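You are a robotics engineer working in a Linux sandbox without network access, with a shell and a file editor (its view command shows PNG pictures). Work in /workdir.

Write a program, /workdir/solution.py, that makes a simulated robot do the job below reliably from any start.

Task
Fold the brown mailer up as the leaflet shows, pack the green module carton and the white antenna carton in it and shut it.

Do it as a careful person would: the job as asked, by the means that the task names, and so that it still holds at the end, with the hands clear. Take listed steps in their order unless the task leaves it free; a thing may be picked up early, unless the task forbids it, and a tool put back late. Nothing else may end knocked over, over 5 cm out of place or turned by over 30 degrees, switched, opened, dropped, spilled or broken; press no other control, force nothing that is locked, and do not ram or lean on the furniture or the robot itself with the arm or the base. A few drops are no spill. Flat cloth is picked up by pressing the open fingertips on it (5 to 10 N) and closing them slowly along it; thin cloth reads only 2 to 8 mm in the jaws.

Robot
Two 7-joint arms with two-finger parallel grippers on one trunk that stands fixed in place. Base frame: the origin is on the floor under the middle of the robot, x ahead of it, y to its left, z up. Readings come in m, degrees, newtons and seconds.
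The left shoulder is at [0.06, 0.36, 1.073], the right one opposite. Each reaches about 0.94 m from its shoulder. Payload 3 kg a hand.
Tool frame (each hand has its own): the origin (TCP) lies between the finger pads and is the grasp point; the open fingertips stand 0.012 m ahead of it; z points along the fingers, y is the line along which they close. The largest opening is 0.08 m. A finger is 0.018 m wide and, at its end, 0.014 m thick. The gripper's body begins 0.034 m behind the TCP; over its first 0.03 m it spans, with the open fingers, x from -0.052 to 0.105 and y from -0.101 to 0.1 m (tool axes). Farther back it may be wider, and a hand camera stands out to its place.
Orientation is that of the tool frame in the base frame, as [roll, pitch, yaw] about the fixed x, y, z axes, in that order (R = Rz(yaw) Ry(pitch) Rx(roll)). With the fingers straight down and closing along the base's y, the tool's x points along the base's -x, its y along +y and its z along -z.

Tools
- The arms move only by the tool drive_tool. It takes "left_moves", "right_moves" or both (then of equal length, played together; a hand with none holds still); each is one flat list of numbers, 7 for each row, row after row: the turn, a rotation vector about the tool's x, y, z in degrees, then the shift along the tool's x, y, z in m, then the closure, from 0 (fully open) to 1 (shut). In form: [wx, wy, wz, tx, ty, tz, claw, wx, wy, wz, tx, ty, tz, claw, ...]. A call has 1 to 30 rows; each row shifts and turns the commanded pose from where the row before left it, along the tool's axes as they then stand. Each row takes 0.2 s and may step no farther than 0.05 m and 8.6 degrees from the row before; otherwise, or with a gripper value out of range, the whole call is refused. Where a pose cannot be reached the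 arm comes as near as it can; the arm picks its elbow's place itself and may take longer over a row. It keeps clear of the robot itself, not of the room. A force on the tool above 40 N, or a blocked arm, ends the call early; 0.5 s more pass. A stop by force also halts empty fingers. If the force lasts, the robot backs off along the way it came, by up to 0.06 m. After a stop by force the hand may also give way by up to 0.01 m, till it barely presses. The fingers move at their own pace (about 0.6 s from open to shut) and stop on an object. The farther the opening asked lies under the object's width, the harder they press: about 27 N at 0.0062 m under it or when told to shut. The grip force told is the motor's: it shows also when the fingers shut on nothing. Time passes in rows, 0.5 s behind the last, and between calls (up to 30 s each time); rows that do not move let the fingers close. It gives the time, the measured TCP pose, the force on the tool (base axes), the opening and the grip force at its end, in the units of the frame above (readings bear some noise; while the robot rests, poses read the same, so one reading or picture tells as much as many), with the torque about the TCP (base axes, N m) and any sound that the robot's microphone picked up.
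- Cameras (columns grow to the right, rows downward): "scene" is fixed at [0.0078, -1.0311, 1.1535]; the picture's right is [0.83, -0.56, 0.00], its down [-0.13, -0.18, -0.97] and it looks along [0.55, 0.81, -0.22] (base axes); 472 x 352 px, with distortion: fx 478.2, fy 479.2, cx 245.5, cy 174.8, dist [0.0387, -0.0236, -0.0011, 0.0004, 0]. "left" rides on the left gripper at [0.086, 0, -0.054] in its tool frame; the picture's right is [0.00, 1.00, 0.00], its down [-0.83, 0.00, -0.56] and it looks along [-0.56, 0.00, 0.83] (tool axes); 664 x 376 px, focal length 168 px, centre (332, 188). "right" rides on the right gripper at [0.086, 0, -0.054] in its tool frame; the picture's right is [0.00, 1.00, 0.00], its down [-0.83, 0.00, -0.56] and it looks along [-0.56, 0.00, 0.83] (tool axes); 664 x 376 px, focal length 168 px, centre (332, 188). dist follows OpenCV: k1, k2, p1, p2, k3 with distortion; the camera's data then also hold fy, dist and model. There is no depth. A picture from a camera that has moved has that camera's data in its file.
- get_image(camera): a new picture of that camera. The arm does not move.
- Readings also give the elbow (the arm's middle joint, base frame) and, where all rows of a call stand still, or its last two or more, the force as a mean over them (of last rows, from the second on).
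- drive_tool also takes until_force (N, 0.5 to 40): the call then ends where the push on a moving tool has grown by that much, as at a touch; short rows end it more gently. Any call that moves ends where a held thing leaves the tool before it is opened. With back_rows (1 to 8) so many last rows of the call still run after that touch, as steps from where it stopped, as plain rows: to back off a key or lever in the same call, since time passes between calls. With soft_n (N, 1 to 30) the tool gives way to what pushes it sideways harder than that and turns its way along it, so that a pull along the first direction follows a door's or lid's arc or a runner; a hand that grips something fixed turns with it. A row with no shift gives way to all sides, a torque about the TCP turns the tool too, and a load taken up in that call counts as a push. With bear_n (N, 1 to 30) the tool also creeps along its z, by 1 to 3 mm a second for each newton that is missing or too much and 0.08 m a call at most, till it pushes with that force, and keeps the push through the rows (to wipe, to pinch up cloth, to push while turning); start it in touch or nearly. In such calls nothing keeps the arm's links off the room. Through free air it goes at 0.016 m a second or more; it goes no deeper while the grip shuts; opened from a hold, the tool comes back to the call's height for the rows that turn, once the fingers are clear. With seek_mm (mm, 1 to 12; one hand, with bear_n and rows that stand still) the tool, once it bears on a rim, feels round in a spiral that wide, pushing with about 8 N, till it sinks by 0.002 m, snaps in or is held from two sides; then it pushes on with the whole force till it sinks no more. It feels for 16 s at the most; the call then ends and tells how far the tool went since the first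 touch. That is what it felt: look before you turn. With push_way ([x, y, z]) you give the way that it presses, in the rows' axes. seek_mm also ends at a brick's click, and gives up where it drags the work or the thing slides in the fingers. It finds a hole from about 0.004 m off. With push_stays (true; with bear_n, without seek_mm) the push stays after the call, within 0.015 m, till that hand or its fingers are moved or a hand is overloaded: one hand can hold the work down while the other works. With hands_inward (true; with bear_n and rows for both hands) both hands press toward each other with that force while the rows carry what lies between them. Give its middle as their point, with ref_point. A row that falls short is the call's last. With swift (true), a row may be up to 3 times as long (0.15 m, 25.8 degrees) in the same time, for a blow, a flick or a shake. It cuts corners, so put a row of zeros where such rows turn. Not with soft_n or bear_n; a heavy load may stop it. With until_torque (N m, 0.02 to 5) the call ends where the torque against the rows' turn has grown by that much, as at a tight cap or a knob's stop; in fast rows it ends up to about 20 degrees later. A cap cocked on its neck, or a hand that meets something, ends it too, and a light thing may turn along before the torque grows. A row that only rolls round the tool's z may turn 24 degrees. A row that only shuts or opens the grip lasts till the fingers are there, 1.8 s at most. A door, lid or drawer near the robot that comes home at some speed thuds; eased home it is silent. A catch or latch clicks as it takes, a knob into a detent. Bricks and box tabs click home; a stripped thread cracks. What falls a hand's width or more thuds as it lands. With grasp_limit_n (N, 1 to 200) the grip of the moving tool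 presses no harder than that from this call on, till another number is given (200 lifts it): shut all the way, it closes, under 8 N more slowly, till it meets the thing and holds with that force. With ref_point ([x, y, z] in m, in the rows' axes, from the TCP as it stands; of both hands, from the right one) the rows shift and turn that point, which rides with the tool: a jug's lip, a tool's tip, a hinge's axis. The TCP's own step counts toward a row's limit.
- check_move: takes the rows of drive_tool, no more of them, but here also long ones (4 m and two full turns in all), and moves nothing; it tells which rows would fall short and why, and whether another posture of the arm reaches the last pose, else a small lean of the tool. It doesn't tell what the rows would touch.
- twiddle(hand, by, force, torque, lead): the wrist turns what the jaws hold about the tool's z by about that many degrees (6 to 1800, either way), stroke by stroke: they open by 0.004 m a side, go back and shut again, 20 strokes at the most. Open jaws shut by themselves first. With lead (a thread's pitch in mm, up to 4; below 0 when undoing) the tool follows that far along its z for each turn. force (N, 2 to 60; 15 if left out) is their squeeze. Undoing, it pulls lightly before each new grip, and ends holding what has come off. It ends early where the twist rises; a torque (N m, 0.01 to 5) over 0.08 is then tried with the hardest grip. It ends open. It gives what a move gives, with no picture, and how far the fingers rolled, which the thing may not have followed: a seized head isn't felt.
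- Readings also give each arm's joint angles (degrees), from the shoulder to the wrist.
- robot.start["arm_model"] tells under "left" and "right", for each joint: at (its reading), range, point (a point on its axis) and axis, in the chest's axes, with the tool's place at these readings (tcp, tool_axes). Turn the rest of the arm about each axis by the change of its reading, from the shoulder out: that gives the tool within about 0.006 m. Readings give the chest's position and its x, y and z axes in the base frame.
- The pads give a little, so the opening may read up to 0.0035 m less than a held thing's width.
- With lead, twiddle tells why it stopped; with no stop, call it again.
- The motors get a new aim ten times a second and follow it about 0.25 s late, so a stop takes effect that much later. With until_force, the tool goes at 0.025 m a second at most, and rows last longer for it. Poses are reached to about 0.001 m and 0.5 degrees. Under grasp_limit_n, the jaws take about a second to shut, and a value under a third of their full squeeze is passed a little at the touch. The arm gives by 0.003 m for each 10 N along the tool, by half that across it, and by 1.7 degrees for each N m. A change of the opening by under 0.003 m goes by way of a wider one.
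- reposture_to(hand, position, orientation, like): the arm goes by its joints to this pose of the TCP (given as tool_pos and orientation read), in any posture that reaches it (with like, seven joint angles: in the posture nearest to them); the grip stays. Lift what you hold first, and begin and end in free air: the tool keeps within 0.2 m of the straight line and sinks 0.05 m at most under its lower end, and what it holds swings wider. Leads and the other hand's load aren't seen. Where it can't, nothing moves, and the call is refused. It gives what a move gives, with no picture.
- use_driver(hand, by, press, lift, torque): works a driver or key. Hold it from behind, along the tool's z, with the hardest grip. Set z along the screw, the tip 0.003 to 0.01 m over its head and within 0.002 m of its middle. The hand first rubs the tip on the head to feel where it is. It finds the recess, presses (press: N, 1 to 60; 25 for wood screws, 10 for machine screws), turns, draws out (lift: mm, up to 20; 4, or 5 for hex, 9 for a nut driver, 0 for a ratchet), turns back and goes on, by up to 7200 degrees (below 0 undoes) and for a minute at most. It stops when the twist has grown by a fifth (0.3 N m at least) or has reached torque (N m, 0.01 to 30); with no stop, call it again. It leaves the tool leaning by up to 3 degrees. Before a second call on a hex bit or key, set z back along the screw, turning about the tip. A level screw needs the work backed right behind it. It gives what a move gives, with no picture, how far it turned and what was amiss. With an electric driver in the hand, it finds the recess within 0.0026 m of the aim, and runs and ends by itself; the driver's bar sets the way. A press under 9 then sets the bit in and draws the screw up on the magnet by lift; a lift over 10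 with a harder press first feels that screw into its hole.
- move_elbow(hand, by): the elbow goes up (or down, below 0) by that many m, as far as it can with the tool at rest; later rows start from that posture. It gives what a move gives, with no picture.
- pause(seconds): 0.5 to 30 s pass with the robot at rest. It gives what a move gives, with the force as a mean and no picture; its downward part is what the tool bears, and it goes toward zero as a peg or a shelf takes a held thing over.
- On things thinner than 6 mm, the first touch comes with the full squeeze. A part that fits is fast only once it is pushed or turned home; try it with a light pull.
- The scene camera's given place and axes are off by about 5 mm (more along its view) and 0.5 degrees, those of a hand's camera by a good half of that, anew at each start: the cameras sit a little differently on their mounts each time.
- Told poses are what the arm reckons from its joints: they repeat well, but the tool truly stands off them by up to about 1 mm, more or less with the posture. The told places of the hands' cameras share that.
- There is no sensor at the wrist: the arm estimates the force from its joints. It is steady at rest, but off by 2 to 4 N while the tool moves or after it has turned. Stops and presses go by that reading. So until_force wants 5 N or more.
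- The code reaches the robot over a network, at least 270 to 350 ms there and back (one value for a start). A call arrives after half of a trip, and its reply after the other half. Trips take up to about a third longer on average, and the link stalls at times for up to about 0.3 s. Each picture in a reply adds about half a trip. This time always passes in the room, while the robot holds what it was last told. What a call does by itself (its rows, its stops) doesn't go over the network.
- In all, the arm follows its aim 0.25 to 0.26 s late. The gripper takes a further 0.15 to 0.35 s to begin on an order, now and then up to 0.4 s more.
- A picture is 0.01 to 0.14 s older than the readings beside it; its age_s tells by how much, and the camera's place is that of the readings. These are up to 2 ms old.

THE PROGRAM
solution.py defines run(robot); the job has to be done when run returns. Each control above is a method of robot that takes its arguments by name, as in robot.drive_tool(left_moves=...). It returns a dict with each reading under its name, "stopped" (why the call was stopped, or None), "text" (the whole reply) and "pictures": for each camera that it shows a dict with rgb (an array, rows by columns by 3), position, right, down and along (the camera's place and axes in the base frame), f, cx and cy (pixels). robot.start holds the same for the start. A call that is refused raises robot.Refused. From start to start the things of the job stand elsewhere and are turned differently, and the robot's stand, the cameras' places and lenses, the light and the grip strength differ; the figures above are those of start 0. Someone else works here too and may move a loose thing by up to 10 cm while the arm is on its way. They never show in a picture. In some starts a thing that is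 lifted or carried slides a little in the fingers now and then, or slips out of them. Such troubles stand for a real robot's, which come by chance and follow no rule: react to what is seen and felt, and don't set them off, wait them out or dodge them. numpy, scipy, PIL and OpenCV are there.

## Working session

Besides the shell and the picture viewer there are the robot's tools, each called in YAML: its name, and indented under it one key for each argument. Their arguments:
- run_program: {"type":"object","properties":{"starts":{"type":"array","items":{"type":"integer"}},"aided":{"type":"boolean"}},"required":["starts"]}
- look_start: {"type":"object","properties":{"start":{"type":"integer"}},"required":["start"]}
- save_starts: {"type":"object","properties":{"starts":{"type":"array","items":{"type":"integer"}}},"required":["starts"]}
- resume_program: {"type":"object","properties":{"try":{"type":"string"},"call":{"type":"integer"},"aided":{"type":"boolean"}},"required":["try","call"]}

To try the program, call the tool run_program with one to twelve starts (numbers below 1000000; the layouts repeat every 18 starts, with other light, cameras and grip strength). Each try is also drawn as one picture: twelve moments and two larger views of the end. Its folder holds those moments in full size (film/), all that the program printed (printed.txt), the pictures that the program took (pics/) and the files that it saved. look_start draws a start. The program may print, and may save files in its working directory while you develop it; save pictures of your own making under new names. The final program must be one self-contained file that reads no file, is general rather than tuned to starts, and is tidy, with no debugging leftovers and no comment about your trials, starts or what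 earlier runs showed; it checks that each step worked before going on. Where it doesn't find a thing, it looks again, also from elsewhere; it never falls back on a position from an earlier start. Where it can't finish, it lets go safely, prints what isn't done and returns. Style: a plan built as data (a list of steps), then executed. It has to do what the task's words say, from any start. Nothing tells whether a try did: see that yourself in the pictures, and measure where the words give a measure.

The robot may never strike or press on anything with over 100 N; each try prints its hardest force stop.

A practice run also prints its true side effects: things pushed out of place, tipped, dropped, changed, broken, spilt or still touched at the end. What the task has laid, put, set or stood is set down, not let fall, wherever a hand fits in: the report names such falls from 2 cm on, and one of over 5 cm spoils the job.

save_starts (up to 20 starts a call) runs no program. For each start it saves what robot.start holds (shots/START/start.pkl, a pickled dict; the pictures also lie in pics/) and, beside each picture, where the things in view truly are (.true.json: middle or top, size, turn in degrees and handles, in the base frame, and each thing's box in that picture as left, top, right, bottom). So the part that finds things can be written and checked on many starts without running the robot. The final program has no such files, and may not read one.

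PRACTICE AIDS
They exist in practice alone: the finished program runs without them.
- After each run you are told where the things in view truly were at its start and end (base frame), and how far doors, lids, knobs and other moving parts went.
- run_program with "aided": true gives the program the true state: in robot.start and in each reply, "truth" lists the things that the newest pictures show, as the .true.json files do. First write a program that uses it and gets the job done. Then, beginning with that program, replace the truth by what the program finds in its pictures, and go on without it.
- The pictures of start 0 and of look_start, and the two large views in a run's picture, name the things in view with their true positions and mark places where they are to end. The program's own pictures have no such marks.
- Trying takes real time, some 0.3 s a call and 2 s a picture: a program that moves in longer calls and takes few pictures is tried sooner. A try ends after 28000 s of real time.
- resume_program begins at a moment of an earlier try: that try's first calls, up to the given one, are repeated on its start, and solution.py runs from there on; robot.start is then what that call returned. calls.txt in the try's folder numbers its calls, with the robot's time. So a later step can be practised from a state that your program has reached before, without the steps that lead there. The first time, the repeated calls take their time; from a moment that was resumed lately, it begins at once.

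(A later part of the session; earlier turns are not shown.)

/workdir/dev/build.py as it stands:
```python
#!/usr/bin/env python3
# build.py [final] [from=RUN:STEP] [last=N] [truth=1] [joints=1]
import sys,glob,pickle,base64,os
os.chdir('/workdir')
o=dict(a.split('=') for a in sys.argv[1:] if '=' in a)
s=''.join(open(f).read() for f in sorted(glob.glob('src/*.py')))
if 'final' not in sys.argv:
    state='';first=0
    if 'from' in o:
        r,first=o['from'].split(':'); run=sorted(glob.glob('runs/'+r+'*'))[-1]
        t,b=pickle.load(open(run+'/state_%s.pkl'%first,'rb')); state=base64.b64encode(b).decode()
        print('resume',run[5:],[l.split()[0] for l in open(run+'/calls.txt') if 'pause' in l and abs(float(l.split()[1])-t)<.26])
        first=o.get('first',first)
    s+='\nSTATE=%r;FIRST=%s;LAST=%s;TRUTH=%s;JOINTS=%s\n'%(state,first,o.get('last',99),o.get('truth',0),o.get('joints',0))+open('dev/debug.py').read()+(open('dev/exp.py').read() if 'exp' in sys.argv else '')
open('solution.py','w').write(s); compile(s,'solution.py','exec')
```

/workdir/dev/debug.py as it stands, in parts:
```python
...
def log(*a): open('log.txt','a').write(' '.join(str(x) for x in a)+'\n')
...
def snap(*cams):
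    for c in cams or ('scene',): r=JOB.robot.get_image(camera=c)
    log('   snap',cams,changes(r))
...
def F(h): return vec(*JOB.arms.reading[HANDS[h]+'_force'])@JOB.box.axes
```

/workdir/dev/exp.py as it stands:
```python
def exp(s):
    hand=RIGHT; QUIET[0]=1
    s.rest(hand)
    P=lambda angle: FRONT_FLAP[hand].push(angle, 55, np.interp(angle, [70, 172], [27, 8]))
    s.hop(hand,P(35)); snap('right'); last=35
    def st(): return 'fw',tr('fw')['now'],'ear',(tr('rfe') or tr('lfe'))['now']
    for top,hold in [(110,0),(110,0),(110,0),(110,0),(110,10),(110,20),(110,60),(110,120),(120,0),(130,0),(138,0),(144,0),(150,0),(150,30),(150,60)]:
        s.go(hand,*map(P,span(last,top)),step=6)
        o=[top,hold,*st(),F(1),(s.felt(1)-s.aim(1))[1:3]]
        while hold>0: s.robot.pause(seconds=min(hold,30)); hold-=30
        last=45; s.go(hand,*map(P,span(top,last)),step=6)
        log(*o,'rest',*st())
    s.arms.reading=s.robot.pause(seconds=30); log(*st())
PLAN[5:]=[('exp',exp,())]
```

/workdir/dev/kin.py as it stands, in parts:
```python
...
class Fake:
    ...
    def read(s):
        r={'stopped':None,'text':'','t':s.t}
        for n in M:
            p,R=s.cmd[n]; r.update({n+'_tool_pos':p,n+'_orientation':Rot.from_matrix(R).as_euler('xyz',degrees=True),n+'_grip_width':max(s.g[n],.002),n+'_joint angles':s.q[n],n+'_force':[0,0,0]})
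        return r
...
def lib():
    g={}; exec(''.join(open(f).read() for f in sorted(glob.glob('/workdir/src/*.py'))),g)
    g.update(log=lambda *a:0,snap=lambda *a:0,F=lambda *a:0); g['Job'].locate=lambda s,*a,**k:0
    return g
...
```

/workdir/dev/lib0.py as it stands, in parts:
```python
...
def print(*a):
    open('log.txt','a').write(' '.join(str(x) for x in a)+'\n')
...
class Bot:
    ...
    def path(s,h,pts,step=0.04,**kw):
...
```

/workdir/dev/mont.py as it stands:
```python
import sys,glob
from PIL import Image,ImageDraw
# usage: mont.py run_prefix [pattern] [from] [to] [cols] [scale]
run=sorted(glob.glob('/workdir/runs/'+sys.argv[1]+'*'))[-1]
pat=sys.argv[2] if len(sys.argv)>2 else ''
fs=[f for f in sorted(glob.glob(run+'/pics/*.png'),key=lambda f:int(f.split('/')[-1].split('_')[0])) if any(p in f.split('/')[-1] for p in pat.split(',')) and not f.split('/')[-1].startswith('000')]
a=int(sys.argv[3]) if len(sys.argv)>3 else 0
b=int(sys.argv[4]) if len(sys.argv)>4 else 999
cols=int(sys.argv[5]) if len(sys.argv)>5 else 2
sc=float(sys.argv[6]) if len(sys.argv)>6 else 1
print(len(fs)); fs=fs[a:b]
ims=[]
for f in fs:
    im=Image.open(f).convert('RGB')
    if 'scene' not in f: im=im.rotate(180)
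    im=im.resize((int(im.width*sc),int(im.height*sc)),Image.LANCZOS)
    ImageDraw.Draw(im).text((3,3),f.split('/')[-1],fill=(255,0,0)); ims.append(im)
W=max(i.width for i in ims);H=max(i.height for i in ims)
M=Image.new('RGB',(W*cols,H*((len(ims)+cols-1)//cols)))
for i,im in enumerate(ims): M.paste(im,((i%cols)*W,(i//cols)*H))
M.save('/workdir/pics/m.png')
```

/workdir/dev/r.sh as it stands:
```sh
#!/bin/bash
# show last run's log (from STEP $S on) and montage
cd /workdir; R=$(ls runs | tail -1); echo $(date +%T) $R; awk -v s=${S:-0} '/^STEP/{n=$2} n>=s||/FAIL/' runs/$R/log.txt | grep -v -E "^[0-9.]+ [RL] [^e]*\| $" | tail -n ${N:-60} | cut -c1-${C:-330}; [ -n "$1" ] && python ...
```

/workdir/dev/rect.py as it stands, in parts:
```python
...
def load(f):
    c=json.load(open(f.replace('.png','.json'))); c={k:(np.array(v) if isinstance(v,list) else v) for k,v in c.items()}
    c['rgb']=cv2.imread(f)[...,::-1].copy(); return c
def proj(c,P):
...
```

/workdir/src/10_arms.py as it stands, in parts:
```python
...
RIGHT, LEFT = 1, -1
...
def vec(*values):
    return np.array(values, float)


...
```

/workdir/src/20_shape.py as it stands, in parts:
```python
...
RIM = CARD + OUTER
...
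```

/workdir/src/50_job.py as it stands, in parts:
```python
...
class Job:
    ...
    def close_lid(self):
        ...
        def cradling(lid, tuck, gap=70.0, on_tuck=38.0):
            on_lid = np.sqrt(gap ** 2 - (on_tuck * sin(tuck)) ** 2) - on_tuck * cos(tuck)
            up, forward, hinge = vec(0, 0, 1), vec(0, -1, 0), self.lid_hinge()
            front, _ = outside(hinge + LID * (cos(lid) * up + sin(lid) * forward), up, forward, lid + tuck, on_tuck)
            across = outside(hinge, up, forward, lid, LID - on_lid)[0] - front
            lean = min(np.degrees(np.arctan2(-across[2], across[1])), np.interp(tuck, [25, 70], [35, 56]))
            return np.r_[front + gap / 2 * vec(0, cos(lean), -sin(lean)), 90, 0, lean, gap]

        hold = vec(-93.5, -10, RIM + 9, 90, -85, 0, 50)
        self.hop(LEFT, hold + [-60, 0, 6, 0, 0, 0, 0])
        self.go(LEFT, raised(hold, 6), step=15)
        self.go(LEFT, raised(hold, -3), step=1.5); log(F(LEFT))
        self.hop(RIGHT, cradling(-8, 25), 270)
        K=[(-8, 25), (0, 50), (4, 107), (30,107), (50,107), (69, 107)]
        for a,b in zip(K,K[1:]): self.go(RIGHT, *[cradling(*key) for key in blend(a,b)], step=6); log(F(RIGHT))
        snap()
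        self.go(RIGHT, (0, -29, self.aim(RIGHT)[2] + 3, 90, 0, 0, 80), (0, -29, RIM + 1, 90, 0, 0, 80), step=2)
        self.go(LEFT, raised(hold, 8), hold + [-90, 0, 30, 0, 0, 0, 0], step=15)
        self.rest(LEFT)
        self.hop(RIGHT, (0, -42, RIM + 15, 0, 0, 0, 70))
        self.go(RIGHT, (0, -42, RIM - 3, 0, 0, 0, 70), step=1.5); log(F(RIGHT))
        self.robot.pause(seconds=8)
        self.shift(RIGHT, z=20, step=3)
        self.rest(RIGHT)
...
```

resume_program:
  try: "057_start0"
  call: 238
  aided: true

```text
start 0: the program ran to its end; ended at 712 s after 61 calls; force stops 0; side effects: none; picture: runs/058_start0/film.png
truly, at the start (base frame, m): brown mailer middle [0.443, 0.05, 0.741], turned -77.0 degrees; green module carton middle [0.665, 0.307, 0.749], turned -151.0 degrees; brown mailer inside top [0.447, 0.051, 0.743], turned -77.0 degrees; white antenna carton middle [0.76, -0.343, 0.749], turned 175.0 degrees; brown mailer left lid wing middle [0.597, 0.201, 0.741], turned to 0.0 degrees (shut 90.0, open 0.0); brown mailer left back ear middle [0.503, 0.19, 0.741], turned to 0.0 degrees (shut 90.0, open 0.0); green test plug middle [0.609, -0.61, 0.746], turned 90.0 degrees; green test plug middle [0.609, -0.57, 0.746], turned 90.0 degrees; brown mailer lid middle [0.622, 0.093, 0.741], turned to -0.0 degrees (shut 90.0, open 0.0); brown mailer back wall middle [0.533, 0.072, 0.741], turned to -0.0 degrees (shut 90.0, open 0.0); brown mailer left outer wall middle [0.413, 0.176, 0.741], turned to 0.0 degrees (shut 90.0, open 0.0); yellow test plug middle [0.609, -0.55, 0.746], turned 90.0 degrees; brown mailer left wall top middle [0.404, 0.21, 0.741], turned to 0.0 degrees (shut 90.0, open 0.0); brown mailer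 left inner wall middle [0.396, 0.244, 0.741], turned to 0.0 degrees (shut 90.0, open 0.0); brown mailer tuck flap middle [0.708, 0.113, 0.741], turned to -0.0 degrees (shut 90.0, open 0.0); yellow test plug middle [0.609, -0.51, 0.746], turned 90.0 degrees
truly, at the end (base frame, m): brown mailer middle [0.477, -0.003, 0.741], turned -89.0 degrees; green module carton middle [0.479, 0.029, 0.752], turned -179.0 degrees; white antenna carton middle [0.481, -0.036, 0.752], turned -179.0 degrees; brown mailer right lid wing middle [0.528, -0.085, 0.867], turned to 99.3 degrees (shut 90.0, open 0.0); brown mailer left lid wing middle [0.525, 0.081, 0.867], turned to 99.2 degrees (shut 90.0, open 0.0); red test plug middle [0.609, -0.45, 0.746], turned 90.0 degrees; brown mailer right wall top middle [0.479, -0.098, 0.805], turned to 88.7 degrees (shut 90.0, open 0.0); brown mailer left wall top middle [0.475, 0.092, 0.805], turned to 89.4 degrees (shut 90.0, open 0.0); red test plug middle [0.609, -0.49, 0.746], turned 90.0 degrees; brown mailer left back ear middle [0.512, 0.093, 0.774], turned to 89.5 degrees (shut 90.0, open 0.0); brown mailer right outer wall middle [0.479, -0.102, 0.773], turned to 89.6 degrees (shut 90.0, open 0.0); brown mailer right inner wall middle [0.479, -0.094, 0.774], turned to 90.6 degrees (shut 90.0, open 0.0); brown mailer left outer wall middle [0.475, 0.096, 0.773], turned to 89.6 degrees (shut 90.0, open 0.0); blue test plug middle [0.609, 0.505, 0.746], turned 90.0 degrees; yellow test plug middle [0.609, -0.51, 0.746], turned 90.0 degrees; brown mailer left inner wall middle [0.475, 0.088, 0.774], turned to 90.0 degrees (shut 90.0, open 0.0)
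truly, parts that move: brown mailer left lid wing turns from 90 (shut) to 0 (open) degrees: 0 at the start, 0 to 172 on the way, 99.2 at the end; brown mailer left back ear turns from 90 (shut) to 0 (open) degrees: 0 at the start, 0 to 96.2 on the way, 89.5 at the end; brown mailer lid turns from 90 (shut) to 0 (open) degrees: -0 at the start, -3.4 to 4.6 on the way, -1.3 at the end; brown mailer back wall turns from 90 (shut) to 0 (open) degrees: -0 at the start, -0 to 89.4 on the way, 85.6 at the end; brown mailer left outer wall turns from 90 (shut) to 0 (open) degrees: 0 at the start, 0 to 90.4 on the way, 89.6 at the end; brown mailer left wall top turns from 90 (shut) to 0 (open) degrees: 0 at the start, 0 to 98.8 on the way, 89.4 at the end; brown mailer left inner wall turns from 90 (shut) to 0 (open) degrees: 0 at the start, 0 to 104.2 on the way, 90 at the end; brown mailer tuck flap turns from 90 (shut) to 0 (open) degrees: -0 at the start, -0 to 95.1 on the way, 47.7 at the end
```

```bash
cd /workdir; dev/r.sh "scene" 0 999 3
```

```text
04:49:48 058_start0
STEP 19 fold the tuck flap (1,) 579.2
582.7 L -50 -69 45 -90 -30 0 60 err [ 1.2 -1.7 -1. ] | G=(478,30,752,-180,0) W=(478,-35,752,-180,0) box=(475,-2,741,0,0) bw=87 fw=90 lbe=90 lfe=90 liw=90 low=90 lwt=90 riw=90 row=90 rwt=89
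586.9 L -50 -62 40 -90 -30 0 0 err [-0.1  0.1  5.7] w2.9 | 
597.6 R 64 73 221 -93 80 1 60 err [-1.4 -0.8  0.2] | 
601.4 R 64 54 217 -67 81 -6 0 w2.7 | tf=28
603.6 R 64 39 204 -41 84 -12 0 w2.7 | tf=59
606.0 R 64 33 182 -8 89 -16 0 w2.7 | tf=95
609.0 R 64 41 207 -45 83 -12 0 w2.7 | tf=55
611.1 R 64 41 207 -45 83 -12 50 | tf=48
STEP 20 fold the right wing (1,) 615.0
620.4 R 134 105 124 -93 80 1 60 | l=3 rlw=7
622.6 R 127 81 125 -93 80 1 60 | box=(475,-2,743,0,1) bw=89 l=5 rlw=27
625.6 R 88 63 126 -93 80 1 60 | l=0 rlw=91
628.4 R 63 72 126 -93 80 1 60 | l=-3 rlw=135
631.4 R 51 66 126 -93 80 1 6 w7.6 | bw=86 l=1 rlw=172
   snap () 
636.6 R 51 66 126 -93 80 1 80 | l=-1 rlw=125
638.2 R 78 50 127 -93 80 1 80 | rlw=99
642.7 L -50 -62 40 -90 -30 0 30 err [-0.6  1.   5. ] | box=(475,-1,741,0,0)
651.5 L -287 77 166 -90 -21 0 77 R 292 82 167 78 24 0 80 err [-0.5 -0.2 -1.5] | 
653.2 L -302 86 170 -90 -20 0 80 R 298 84 170 90 20 0 80 err [-0.4  0.3 -1.5] | 
654.7 reposture 1 [-0.  -0.3 -0.2  0.1  0.  -0.2] [4, 6, -2, 136, 32, 42, -112]
   pose [475.2  -1.2 740. ] 0.2 G=(478,31,752,-179,0) W=(479,-35,752,-180,0) box=(475,-1,741,0,0) lbe=90 liw=90 low=90 lwt=89 riw=91 rlw=99 row=90 rwt=89
STEP 21 fold the left wing (-1,) 657.4
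660.8 R 50 -69 45 90 30 0 60 | l=1 rlw=120
662.2 R 50 -61 45 90 30 0 30 | G=(481,32,752,-177,0) W=(484,-34,752,-177,0) box=(479,-1,741,3,0)
663.7 R 50 -61 45 90 30 0 0 w2.9 | G=(478,30,752,-179,0) W=(478,-36,752,-179,0) box=(475,-2,742,1,0) l=-1 rlw=129
665.1 R 50 -61 40 90 30 0 0 err [ 0.2 -0.3  4.8] w2.9 | 
672.5 L -202 136 133 87 -78 1 61 err [0.  1.3 1.7] | 
673.9 L -128 137 122 93 -80 1 60 err [-0.4  0.7  1.5] w60.9 | 
676.5 L -134 105 124 93 -80 1 60 err [-0.6  1.8  1.6] w60.6 | l=2 llw=8 rlw=131
678.7 L -127 81 125 93 -80 1 60 w60.6 | l=4 llw=34 rlw=134
681.7 L -88 63 126 93 -80 1 60 err [-0.9  1.   1.4] w60.6 | l=2 llw=90 rlw=132
684.6 L -63 72 126 93 -80 1 60 err [-0.4  1.   1.5] w61.0 | l=0 llw=132
687.7 L -51 66 126 93 -80 1 6 err [-0.7  1.8  1.6] w7.1 | llw=172 rlw=130
   snap () 
692.9 L -51 66 126 93 -80 1 80 err [0.2 1.6 0.9] | llw=124 rlw=128
694.5 L -78 50 127 93 -80 1 80 err [0.3 1.3 1.1] | llw=99
697.1 L -198 50 127 93 -80 1 80 err [-0.3  1.3  1.3] | 
699.4 R 50 -61 40 90 30 0 30 err [0.5 0.7 4.4] | 
700.8 R 73 -62 79 90 30 0 30 | W=(481,-36,752,-179,0) box=(477,-3,741,1,0) rlw=100
707.6 L -294 84 167 -78 -24 0 80 err [-0.7  1.9  0.6] R 284 74 166 90 21 0 77 | 
709.3 L -301 86 170 -90 -20 0 80 err [0.3 1.7 0.5] R 299 84 170 90 20 0 80 | 
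   pose [477.  -3. 740.] 1.1 G=(479,29,752,-179,0) W=(481,-36,752,-179,0) box=(477,-3,741,1,0) lbe=90 liw=90 llw=99 low=90 lwt=89 riw=91 rlw=99 row=90 rwt=89
STEP 22 shut the lid () 712.0
4
```

View /workdir/pics/m.png

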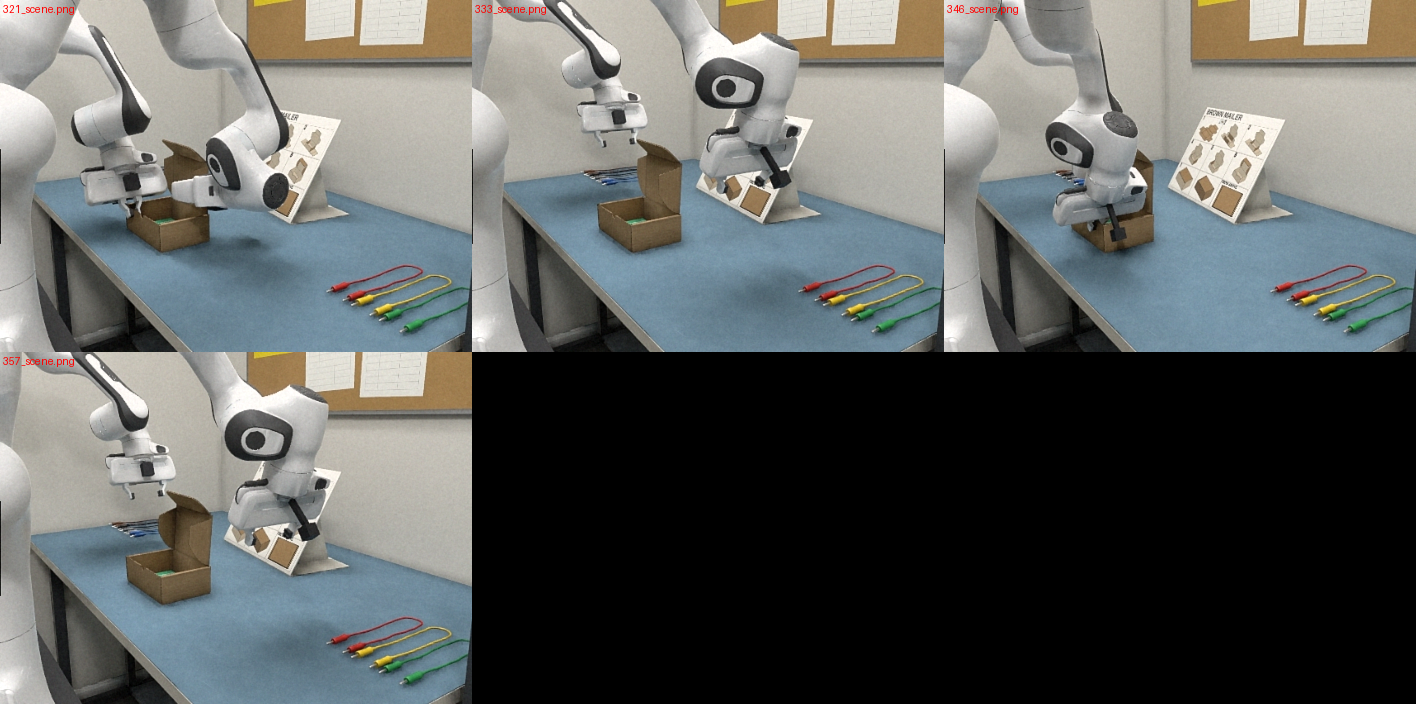

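```bash
cd /workdir; python3 - <<'E'
s=open('src/50_job.py').read()
s=s.replace("""        hold = vec(-93.5, -10, RIM + 9, 90, -85, 0, 50)
""","""        self.bends["back"] = 89
        hold = vec(-93.5, -10, RIM + 9, 90, -85, 0, 50)
""")
s=s.replace("step=6); log(F(RIGHT))\n        snap()","step=6); log(F(RIGHT)); snap('scene','left')")
open('src/50_job.py','w').write(s)
E
python3 dev/build.py from=058:22
```

```text
resume 058_start0 ['299']
```

resume_program:
  try: "058_start0"
  call: 299
  aided: true

```text
start 0: the program ran to its end; ended at 803 s after 39 calls; force stops 0; side effects: none; picture: runs/059_start0/film.png
truly, at the start (base frame, m): brown mailer middle [0.443, 0.05, 0.741], turned -77.0 degrees; green module carton middle [0.665, 0.307, 0.749], turned -151.0 degrees; brown mailer inside top [0.447, 0.051, 0.743], turned -77.0 degrees; white antenna carton middle [0.76, -0.343, 0.749], turned 175.0 degrees; brown mailer left lid wing middle [0.597, 0.201, 0.741], turned to 0.0 degrees (shut 90.0, open 0.0); brown mailer left back ear middle [0.503, 0.19, 0.741], turned to 0.0 degrees (shut 90.0, open 0.0); green test plug middle [0.609, -0.61, 0.746], turned 90.0 degrees; green test plug middle [0.609, -0.57, 0.746], turned 90.0 degrees; brown mailer lid middle [0.622, 0.093, 0.741], turned to -0.0 degrees (shut 90.0, open 0.0); brown mailer back wall middle [0.533, 0.072, 0.741], turned to -0.0 degrees (shut 90.0, open 0.0); brown mailer left outer wall middle [0.413, 0.176, 0.741], turned to 0.0 degrees (shut 90.0, open 0.0); yellow test plug middle [0.609, -0.55, 0.746], turned 90.0 degrees; brown mailer left wall top middle [0.404, 0.21, 0.741], turned to 0.0 degrees (shut 90.0, open 0.0); brown mailer left inner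 wall middle [0.396, 0.244, 0.741], turned to 0.0 degrees (shut 90.0, open 0.0); brown mailer tuck flap middle [0.708, 0.113, 0.741], turned to -0.0 degrees (shut 90.0, open 0.0); yellow test plug middle [0.609, -0.51, 0.746], turned 90.0 degrees
truly, at the end (base frame, m): red test plug middle [0.609, -0.45, 0.746], turned 90.0 degrees; brown mailer right wall top middle [0.477, -0.099, 0.805], turned to 88.6 degrees (shut 90.0, open 0.0); brown mailer left wall top middle [0.475, 0.092, 0.805], turned to 89.5 degrees (shut 90.0, open 0.0); red test plug middle [0.609, -0.49, 0.746], turned 90.0 degrees; brown mailer right outer wall middle [0.477, -0.102, 0.773], turned to 89.6 degrees (shut 90.0, open 0.0); brown mailer right inner wall middle [0.477, -0.095, 0.774], turned to 90.7 degrees (shut 90.0, open 0.0); brown mailer left outer wall middle [0.475, 0.095, 0.773], turned to 89.6 degrees (shut 90.0, open 0.0); blue test plug middle [0.609, 0.505, 0.746], turned 90.0 degrees; brown mailer left inner wall middle [0.475, 0.088, 0.774], turned to 89.9 degrees (shut 90.0, open 0.0); yellow test plug middle [0.609, -0.51, 0.746], turned 90.0 degrees; red test lead middle [0.731, -0.47, 0.743]; blue test plug middle [0.609, 0.545, 0.746], turned 90.0 degrees; yellow test plug middle [0.609, -0.55, 0.746], turned 90.0 degrees; grey test plug middle [0.609, 0.565, 0.746], turned 90.0 degrees; green test plug middle [0.609, -0.57, 0.746], turned 90.0 degrees; blue test lead middle [0.73, 0.525, 0.743]
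truly, parts that move: brown mailer left lid wing turns from 90 (shut) to 0 (open) degrees: 0 at the start, 0 to 172 on the way, 99.1 at the end; brown mailer left back ear turns from 90 (shut) to 0 (open) degrees: 0 at the start, 0 to 89.6 on the way, 89.5 at the end; brown mailer lid turns from 90 (shut) to 0 (open) degrees: -0 at the start, -3.4 to 90.2 on the way, 90.2 at the end; brown mailer back wall turns from 90 (shut) to 0 (open) degrees: -0 at the start, -0 to 91.2 on the way, 91 at the end; brown mailer left outer wall turns from 90 (shut) to 0 (open) degrees: 0 at the start, 0 to 89.8 on the way, 89.6 at the end; brown mailer left wall top turns from 90 (shut) to 0 (open) degrees: 0 at the start, 0 to 89.5 on the way, 89.5 at the end; brown mailer left inner wall turns from 90 (shut) to 0 (open) degrees: 0 at the start, 0 to 90 on the way, 89.9 at the end; brown mailer tuck flap turns from 90 (shut) to 0 (open) degrees: -0 at the start, -0 to 109.2 on the way, 89.4 at the end
```

```bash
cd /workdir; dev/r.sh "scene" 0 999 3
```

```text
04:57:39 059_start0
STEP 22 shut the lid () 714.6
721.4 L -163 -4 114 78 -81 0 52 err [0.3 1.5 0.5] w56.0 | G=(479,29,752,-179,0) W=(481,-36,752,-179,0) box=(477,-3,741,1,0) bw=86 fw=90 lbe=90 liw=90 llw=99 low=90 lwt=89 rlw=99 rwt=89 tf=48
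723.7 L -154 -10 81 90 -85 0 50 err [-0.1  2.   0.4] | 
725.5 L -94 -10 81 90 -85 0 50 | riw=91 row=90
727.5 L -94 -10 72 90 -85 0 50 err [ 0.8 -0.3  2.7] | 
[-3.6 -4.   4.3]
734.3 R 0 58 184 90 0 47 70 | l=4 tf=54
[4.5 3.2 4.2]
   snap ('scene', 'left') rbe=90
738.6 R 0 39 143 90 0 54 70 err [-0.1 -0.2  1.4] | l=10 tf=103
[4.7 1.9 8.7]
   snap ('scene', 'left') 
743.0 R 0 7 124 90 0 28 70 err [-0.2  0.1  1.6] w70.8 | bw=91 l=27 tf=108
[5.2 5.6 3. ]
   snap ('scene', 'left') 
746.5 R 0 -11 102 90 0 8 70 err [-0.3 -0.4  1.8] w71.0 | l=47
[5.4 4.1 3.9]
   snap ('scene', 'left') 
750.0 R 0 -19 76 90 0 -11 70 err [-0.5 -0.7  2. ] w70.8 | l=66
[4.9 2.8 6.2]
   snap ('scene', 'left') 
754.1 R 0 -29 67 90 0 0 80 err [-0.3 -0.7  2.6] w79.2 | l=84 tf=95
763.3 L -294 83 166 -79 -24 0 78 err [ 0.3 -0.3  1.2] w77.0 | 
765.0 L -301 89 170 -91 -20 0 80 err [ 0.7 -0.4  1.6] | 
773.1 R 0 -42 63 0 0 0 70 | l=90 tf=89
[ 1.3 -0.   1.5]
   pose [476.   -3.5 740. ] 0.6 liw=90 low=90 lwt=90 riw=91 row=90 rwt=89
   pose [476.   -3.5 740. ] 0.6 liw=90 low=90 lwt=90 riw=91 row=90 rwt=89
STEP 23 end () 802.8
7
```

View /workdir/pics/m.png

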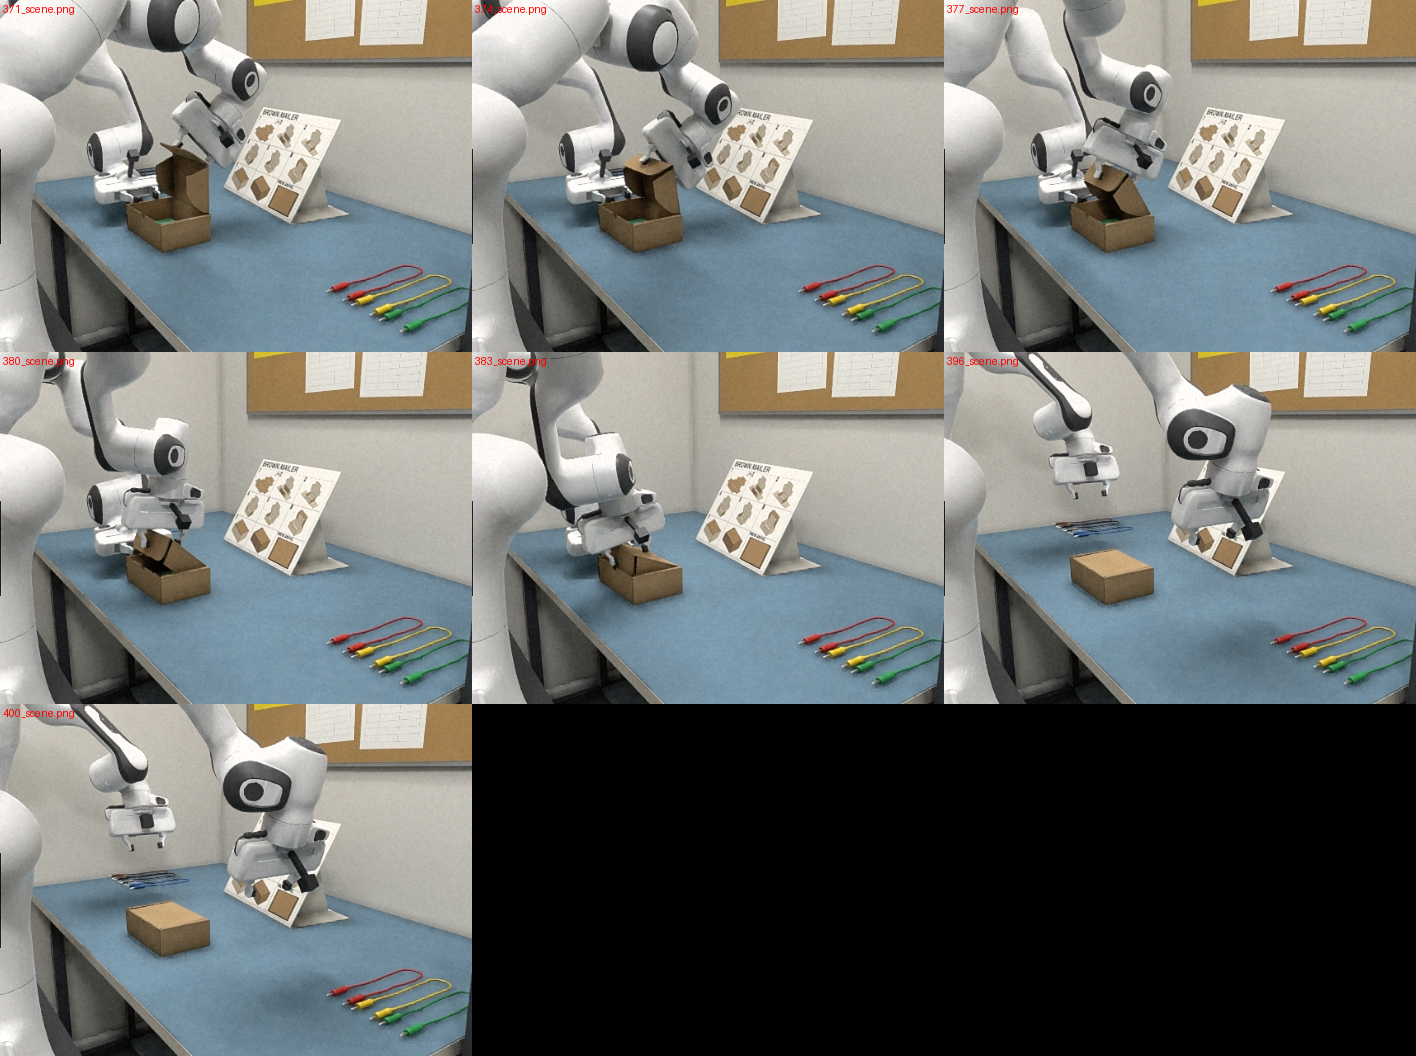

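```bash
cd /workdir; mkdir -p bak; cp -r src bak/src059; ls shots/0 shots/0/pics; python3 - <<'E'
import json,glob
for n in (0,):
    for f in sorted(glob.glob(f'shots/{n}/pics/*.true.json')):
        T=json.load(open(f)); T=T['things'] if isinstance(T,dict) else T
        print(f,[t['name'] for t in T if 'mailer' not in t['name']])
print(T[0]); print([t for t in T if 'leaf' in t['name']])
E
cat dev/rect.py dev/mont.py
```

```text
shots/0:
pics
start.pkl

shots/0/pics:
000_left.json
000_left.png
000_left.true.json
000_right.json
000_right.png
000_right.true.json
000_scene.json
000_scene.png
000_scene.true.json
shots/0/pics/000_left.true.json ['green module carton', 'white antenna carton', 'green test plug', 'green test plug', 'yellow test plug', 'yellow test plug']
shots/0/pics/000_right.true.json ['green module carton', 'white antenna carton', 'green test plug', 'green test plug', 'yellow test plug', 'yellow test plug']
shots/0/pics/000_scene.true.json ['green module carton', 'white antenna carton', 'green test plug', 'green test plug', 'yellow test plug', 'yellow test plug']
{'name': 'brown mailer', 'centre': [0.443, 0.05, 0.741], 'size': [0.196, 0.123, 0.003], 'yaw': -77.0, 'tilt': 0, 'foot_top_z': [0.74, 0.743], 'box': [102, 217, 190, 248]}
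[]
import numpy as np, cv2, json
def load(f):
    c=json.load(open(f.replace('.png','.json'))); c={k:(np.array(v) if isinstance(v,list) else v) for k,v in c.items()}
    c['rgb']=cv2.imread(f)[...,::-1].copy(); return c
def proj(c,P):
    d=P-c['position']; x=d@c['right'];y=d@c['down'];z=d@c['along']
    z=np.where(z>1e-3,z,1e-3)
    x=x/z;y=y/z
    if 'dist' in c:
        k1,k2,p1,p2,k3=c['dist']; r=x*x+y*y; q=1+k1*r+k2*r*r+k3*r**3
        x,y=x*q+2*p1*x*y+p2*(r+2*x*x),y*q+p1*(r+2*y*y)+2*p2*x*y
    return np.stack([c['cx']+c['f']*x,c['cy']+c.get('fy',c['f'])*y],-1)
import sys,glob
from PIL import Image,ImageDraw
# usage: mont.py run_prefix [pattern] [from] [to] [cols] [scale]
run=sorted(glob.glob('/workdir/runs/'+sys.argv[1]+'*'))[-1]
pat=sys.argv[2] if len(sys.argv)>2 else ''
fs=[f for f in sorted(glob.glob(run+'/pics/*.png'),key=lambda f:int(f.split('/')[-1].split('_')[0])) if any(p in f.split('/')[-1] for p in pat.split(',')) and not f.split('/')[-1].startswith('000')]
a=int(sys.argv[3]) if len(sys.argv)>3 else 0
b=int(sys.argv[4]) if len(sys.argv)>4 else 999
cols=int(sys.argv[5]) if len(sys.argv)>5 else 2
sc=float(sys.argv[6]) if len(sys.argv)>6 else 1
print(len(fs)); fs=fs[a:b]
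ims=[]
for f in fs:
    im=Image.open(f).convert('RGB')
    if 'scene' not in f: im=im.rotate(180)
    im=im.resize((int(im.width*sc),int(im.height*sc)),Image.LANCZOS)
    ImageDraw.Draw(im).text((3,3),f.split('/')[-1],fill=(255,0,0)); ims.append(im)
W=max(i.width for i in ims);H=max(i.height for i in ims)
M=Image.new('RGB',(W*cols,H*((len(ims)+cols-1)//cols)))
for i,im in enumerate(ims): M.paste(im,((i%cols)*W,(i//cols)*H))
M.save('/workdir/pics/m.png')
```

```bash
cd /workdir; cat > dev/lay.py <<'E'
import sys; sys.path.insert(0,'dev')
from rect import *
import glob
from kin import lib
g=lib()
def truth(n):
    T={}
    for f in sorted(glob.glob(f'shots/{n}/pics/*.true.json')):
        t=json.load(open(f)); t=t['things'] if isinstance(t,dict) else t
        for i,x in enumerate(t): T[x['name']+(str(x['centre']) if 'test' in x['name'] else '')]=x
    return T
if __name__=='__main__':
  tiles=[]
  for n in range(18):
    T=truth(n); S=4.
    X,Y=np.mgrid[1150:150:-S,750:-750:-S]; P=np.stack([X,Y,0*X+740],-1)/1000
    c=load(f'shots/{n}/pics/000_left.png'); uv=proj(c,P).astype('f4'); im=cv2.remap(c['rgb'],uv[...,0],uv[...,1],1)
    c=load(f'shots/{n}/pics/000_scene.png'); uv=proj(c,P).astype('f4'); im2=cv2.remap(c['rgb'],uv[...,0],uv[...,1],1)
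    im=im2
    px=lambda x,y:(int((750-y)/S),int((1150-x)/S))
    o=[]
    for k,t in T.items():
        if k=='brown mailer' or 'carton' in k: o.append((k[:5],*[round(v*1000) for v in t['centre'][:2]],round(g['wrap'](t['yaw']+90))))
        if 'carton' in k: cv2.circle(im,px(*np.array(t['centre'][:2])*1000),12,(255,0,0),1)
    pl=[t['centre'][:2] for k,t in T.items() if 'plug' in k]
    print(n,o,min(pl,key=lambda p:abs(p[1])) if pl else '',np.round(c['position'],2))
    for x in range(200,1200,100): cv2.line(im,px(x,20),px(x,-20),(255,255,0),1)
    cv2.putText(im,str(n),(3,15),0,.5,(255,0,0),2); tiles.append(im)
  tiles+=[0*im]*2
  cv2.imwrite('pics/m.png',np.vstack([np.hstack(tiles[i:i+4]) for i in range(0,20,4)])[...,::-1])
E
python3 dev/lay.py
```

```text
0 [('brown', 443, 50, 13), ('green', 665, 307, -61), ('white', 760, -343, -95)] [0.609, -0.51] [ 0.  -1.   1.1]
1 [('brown', 418, -86, -38), ('green', 541, 238, -19), ('white', 549, -380, -85)] [0.559, -0.5] [ 0.  -0.8  1.1]
2 [('brown', 489, -91, 9), ('green', 684, 345, -92), ('white', 594, -328, -17)]  [ 0.1 -0.7  1.1]
3 [('brown', 592, -2, -169), ('green', 584, 344, -135), ('white', 583, -358, -107)] [0.659, 0.455] [ 0.1 -0.8  1.1]
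4 [('brown', 577, 27, 21), ('green', 687, 487, -127), ('white', 800, -237, -149)] [0.709, -0.4] [ 0.3 -0.7  1.3]
5 [('brown', 501, -32, 35), ('green', 547, 277, -141), ('white', 629, -326, 58)]  [ 0.2 -0.8  1.3]
6 [('brown', 650, -63, -109), ('green', 745, 304, -159), ('white', 713, -390, -168)]  [ 0.1 -1.1  1.2]
7 [('brown', 639, -16, 149), ('green', 729, 291, -144), ('white', 777, -305, -37)] [0.709, 0.405] [ 0.6 -1.2  1.2]
8 [('brown', 656, -16, 138), ('green', 647, 475, -12), ('white', 671, -290, -39)] [0.659, -0.4] [ 0.1 -0.7  1.1]
9 [('brown', 630, -4, -179), ('green', 492, 286, 0), ('white', 707, -391, 124)]  [-1.  -1.5  1.3]
10 [('brown', 549, 49, 8), ('green', 723, 378, 34), ('white', 593, -333, 177)] [0.659, 0.455] [ 0.2 -0.8  1.1]
11 [('brown', 557, 126, -62), ('green', 462, 331, -132), ('white', 419, -148, -82)] [0.609, 0.505] [ 0.3 -0.7  1.2]
12 [('brown', 550, -53, -128), ('green', 514, 259, -149), ('white', 465, -386, 63)] [0.609, -0.5] [ 0.  -0.7  1.3]
13 [('brown', 489, 60, -8), ('green', 573, 392, -59), ('white', 643, -159, -105)]  [ 0.4 -0.7  1.2]
14 [('brown', 566, 126, 147), ('green', 509, 427, 142), ('white', 394, -137, -7)] [0.559, 0.555] [ 0.1 -0.9  1.4]
15 [('brown', 538, 4, 20), ('green', 604, 268, 164), ('white', 815, -248, 3)]  [ 0.1 -0.7  1.1]
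16 [('brown', 526, 43, -43), ('green', 733, 329, -26), ('white', 637, -385, 70)] [0.659, 0.455] [ 0.1 -0.7  1.3]
17 [('brown', 553, 15, -25), ('green', 656, 349, 137), ('white', 557, -290, 41)]  [ 0.1 -0.6  1.1]
```

View /workdir/pics/m.png

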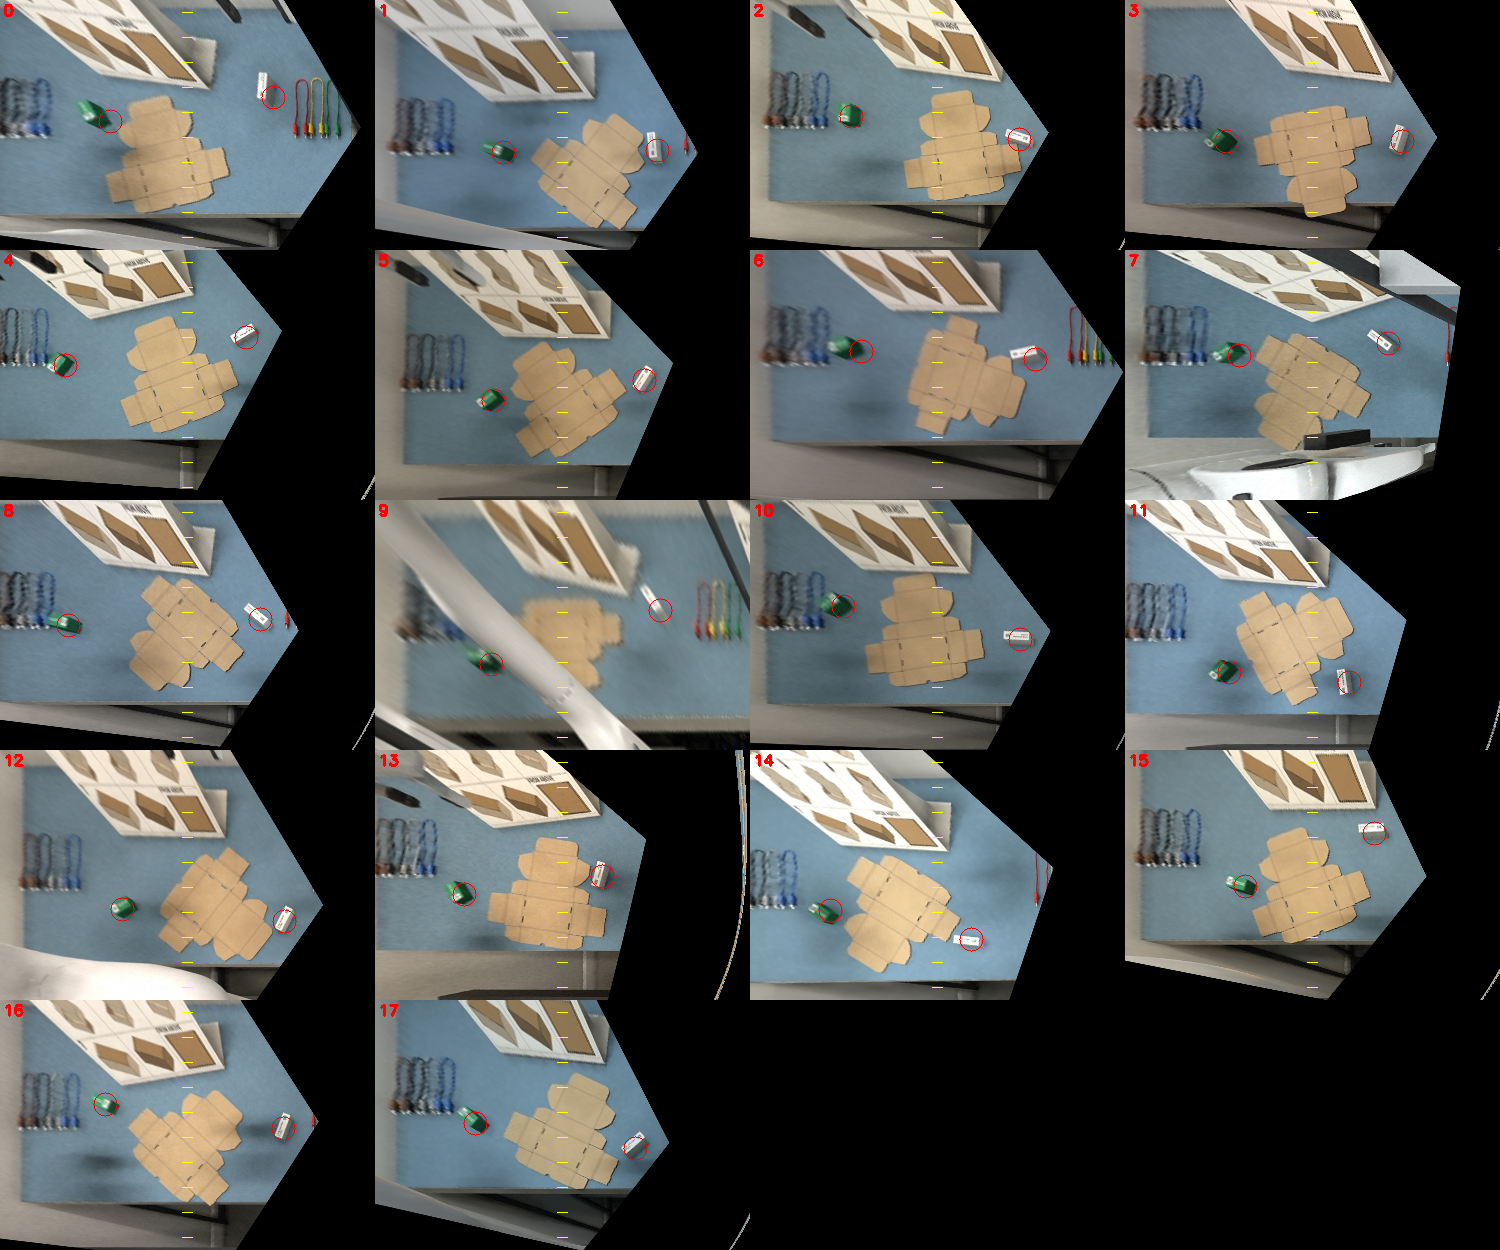

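```bash
cd /workdir; for r in 043 046 056 057 058 059; do echo $r $(ls runs/${r}_start0/pics/*.png | xargs -n1 basename | tr '\n' ' ' | sed 's/.png//g'); done; ls runs/059_start0 runs/059_start0/pics | head -30 | tr '\n' ' '; cat runs/059_start0/pics/$(ls runs/059_start0/pics | grep 'left.json' | tail -1); python3 dev/mont.py 046 left,right 0 8 2
```

```text
043 099_left 100_right 101_scene 113_left 114_right 116_scene 119_left 120_right 121_scene
046 150_left 151_right 152_scene 169_left 170_right 171_scene 181_left 182_right 183_scene 189_left 190_right 191_scene
056 226_left 227_right 228_scene 235_left 236_right 237_scene
057 257_left 258_right 260_scene 262_left 274_left 275_right 276_scene 278_left 291_left 292_right 293_scene 300_left 301_right 302_scene
058 321_scene 331_left 332_right 333_scene 346_scene 355_left 356_right 357_scene
059 371_scene 372_left 374_scene 375_left 377_scene 378_left 380_scene 381_left 383_scene 384_left 394_left 395_right 396_scene 398_left 399_right 400_scene
runs/059_start0: calls.txt film film.png log.txt pics printed.txt solution.py state_22.pkl state_23.pkl  runs/059_start0/pics: 371_scene.json 371_scene.png 372_left.json 372_left.png 374_scene.json 374_scene.png 375_left.json 375_left.png 377_scene.json 377_scene.png 378_left.json 378_left.png 380_scene.json 380_scene.png 381_left.json 381_left.png 383_scene.json 383_scene.png {"position": [0.5596, 0.4033, 0.9443], "right": [1.0, -0.0005, 0.002], "down": [-0.0019, -0.5859, 0.8104], "along": [0.0008, -0.8104, -0.5859], "f": 168.3, "cx": 332.0, "cy": 188.0, "age_s": 0.031}8
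```

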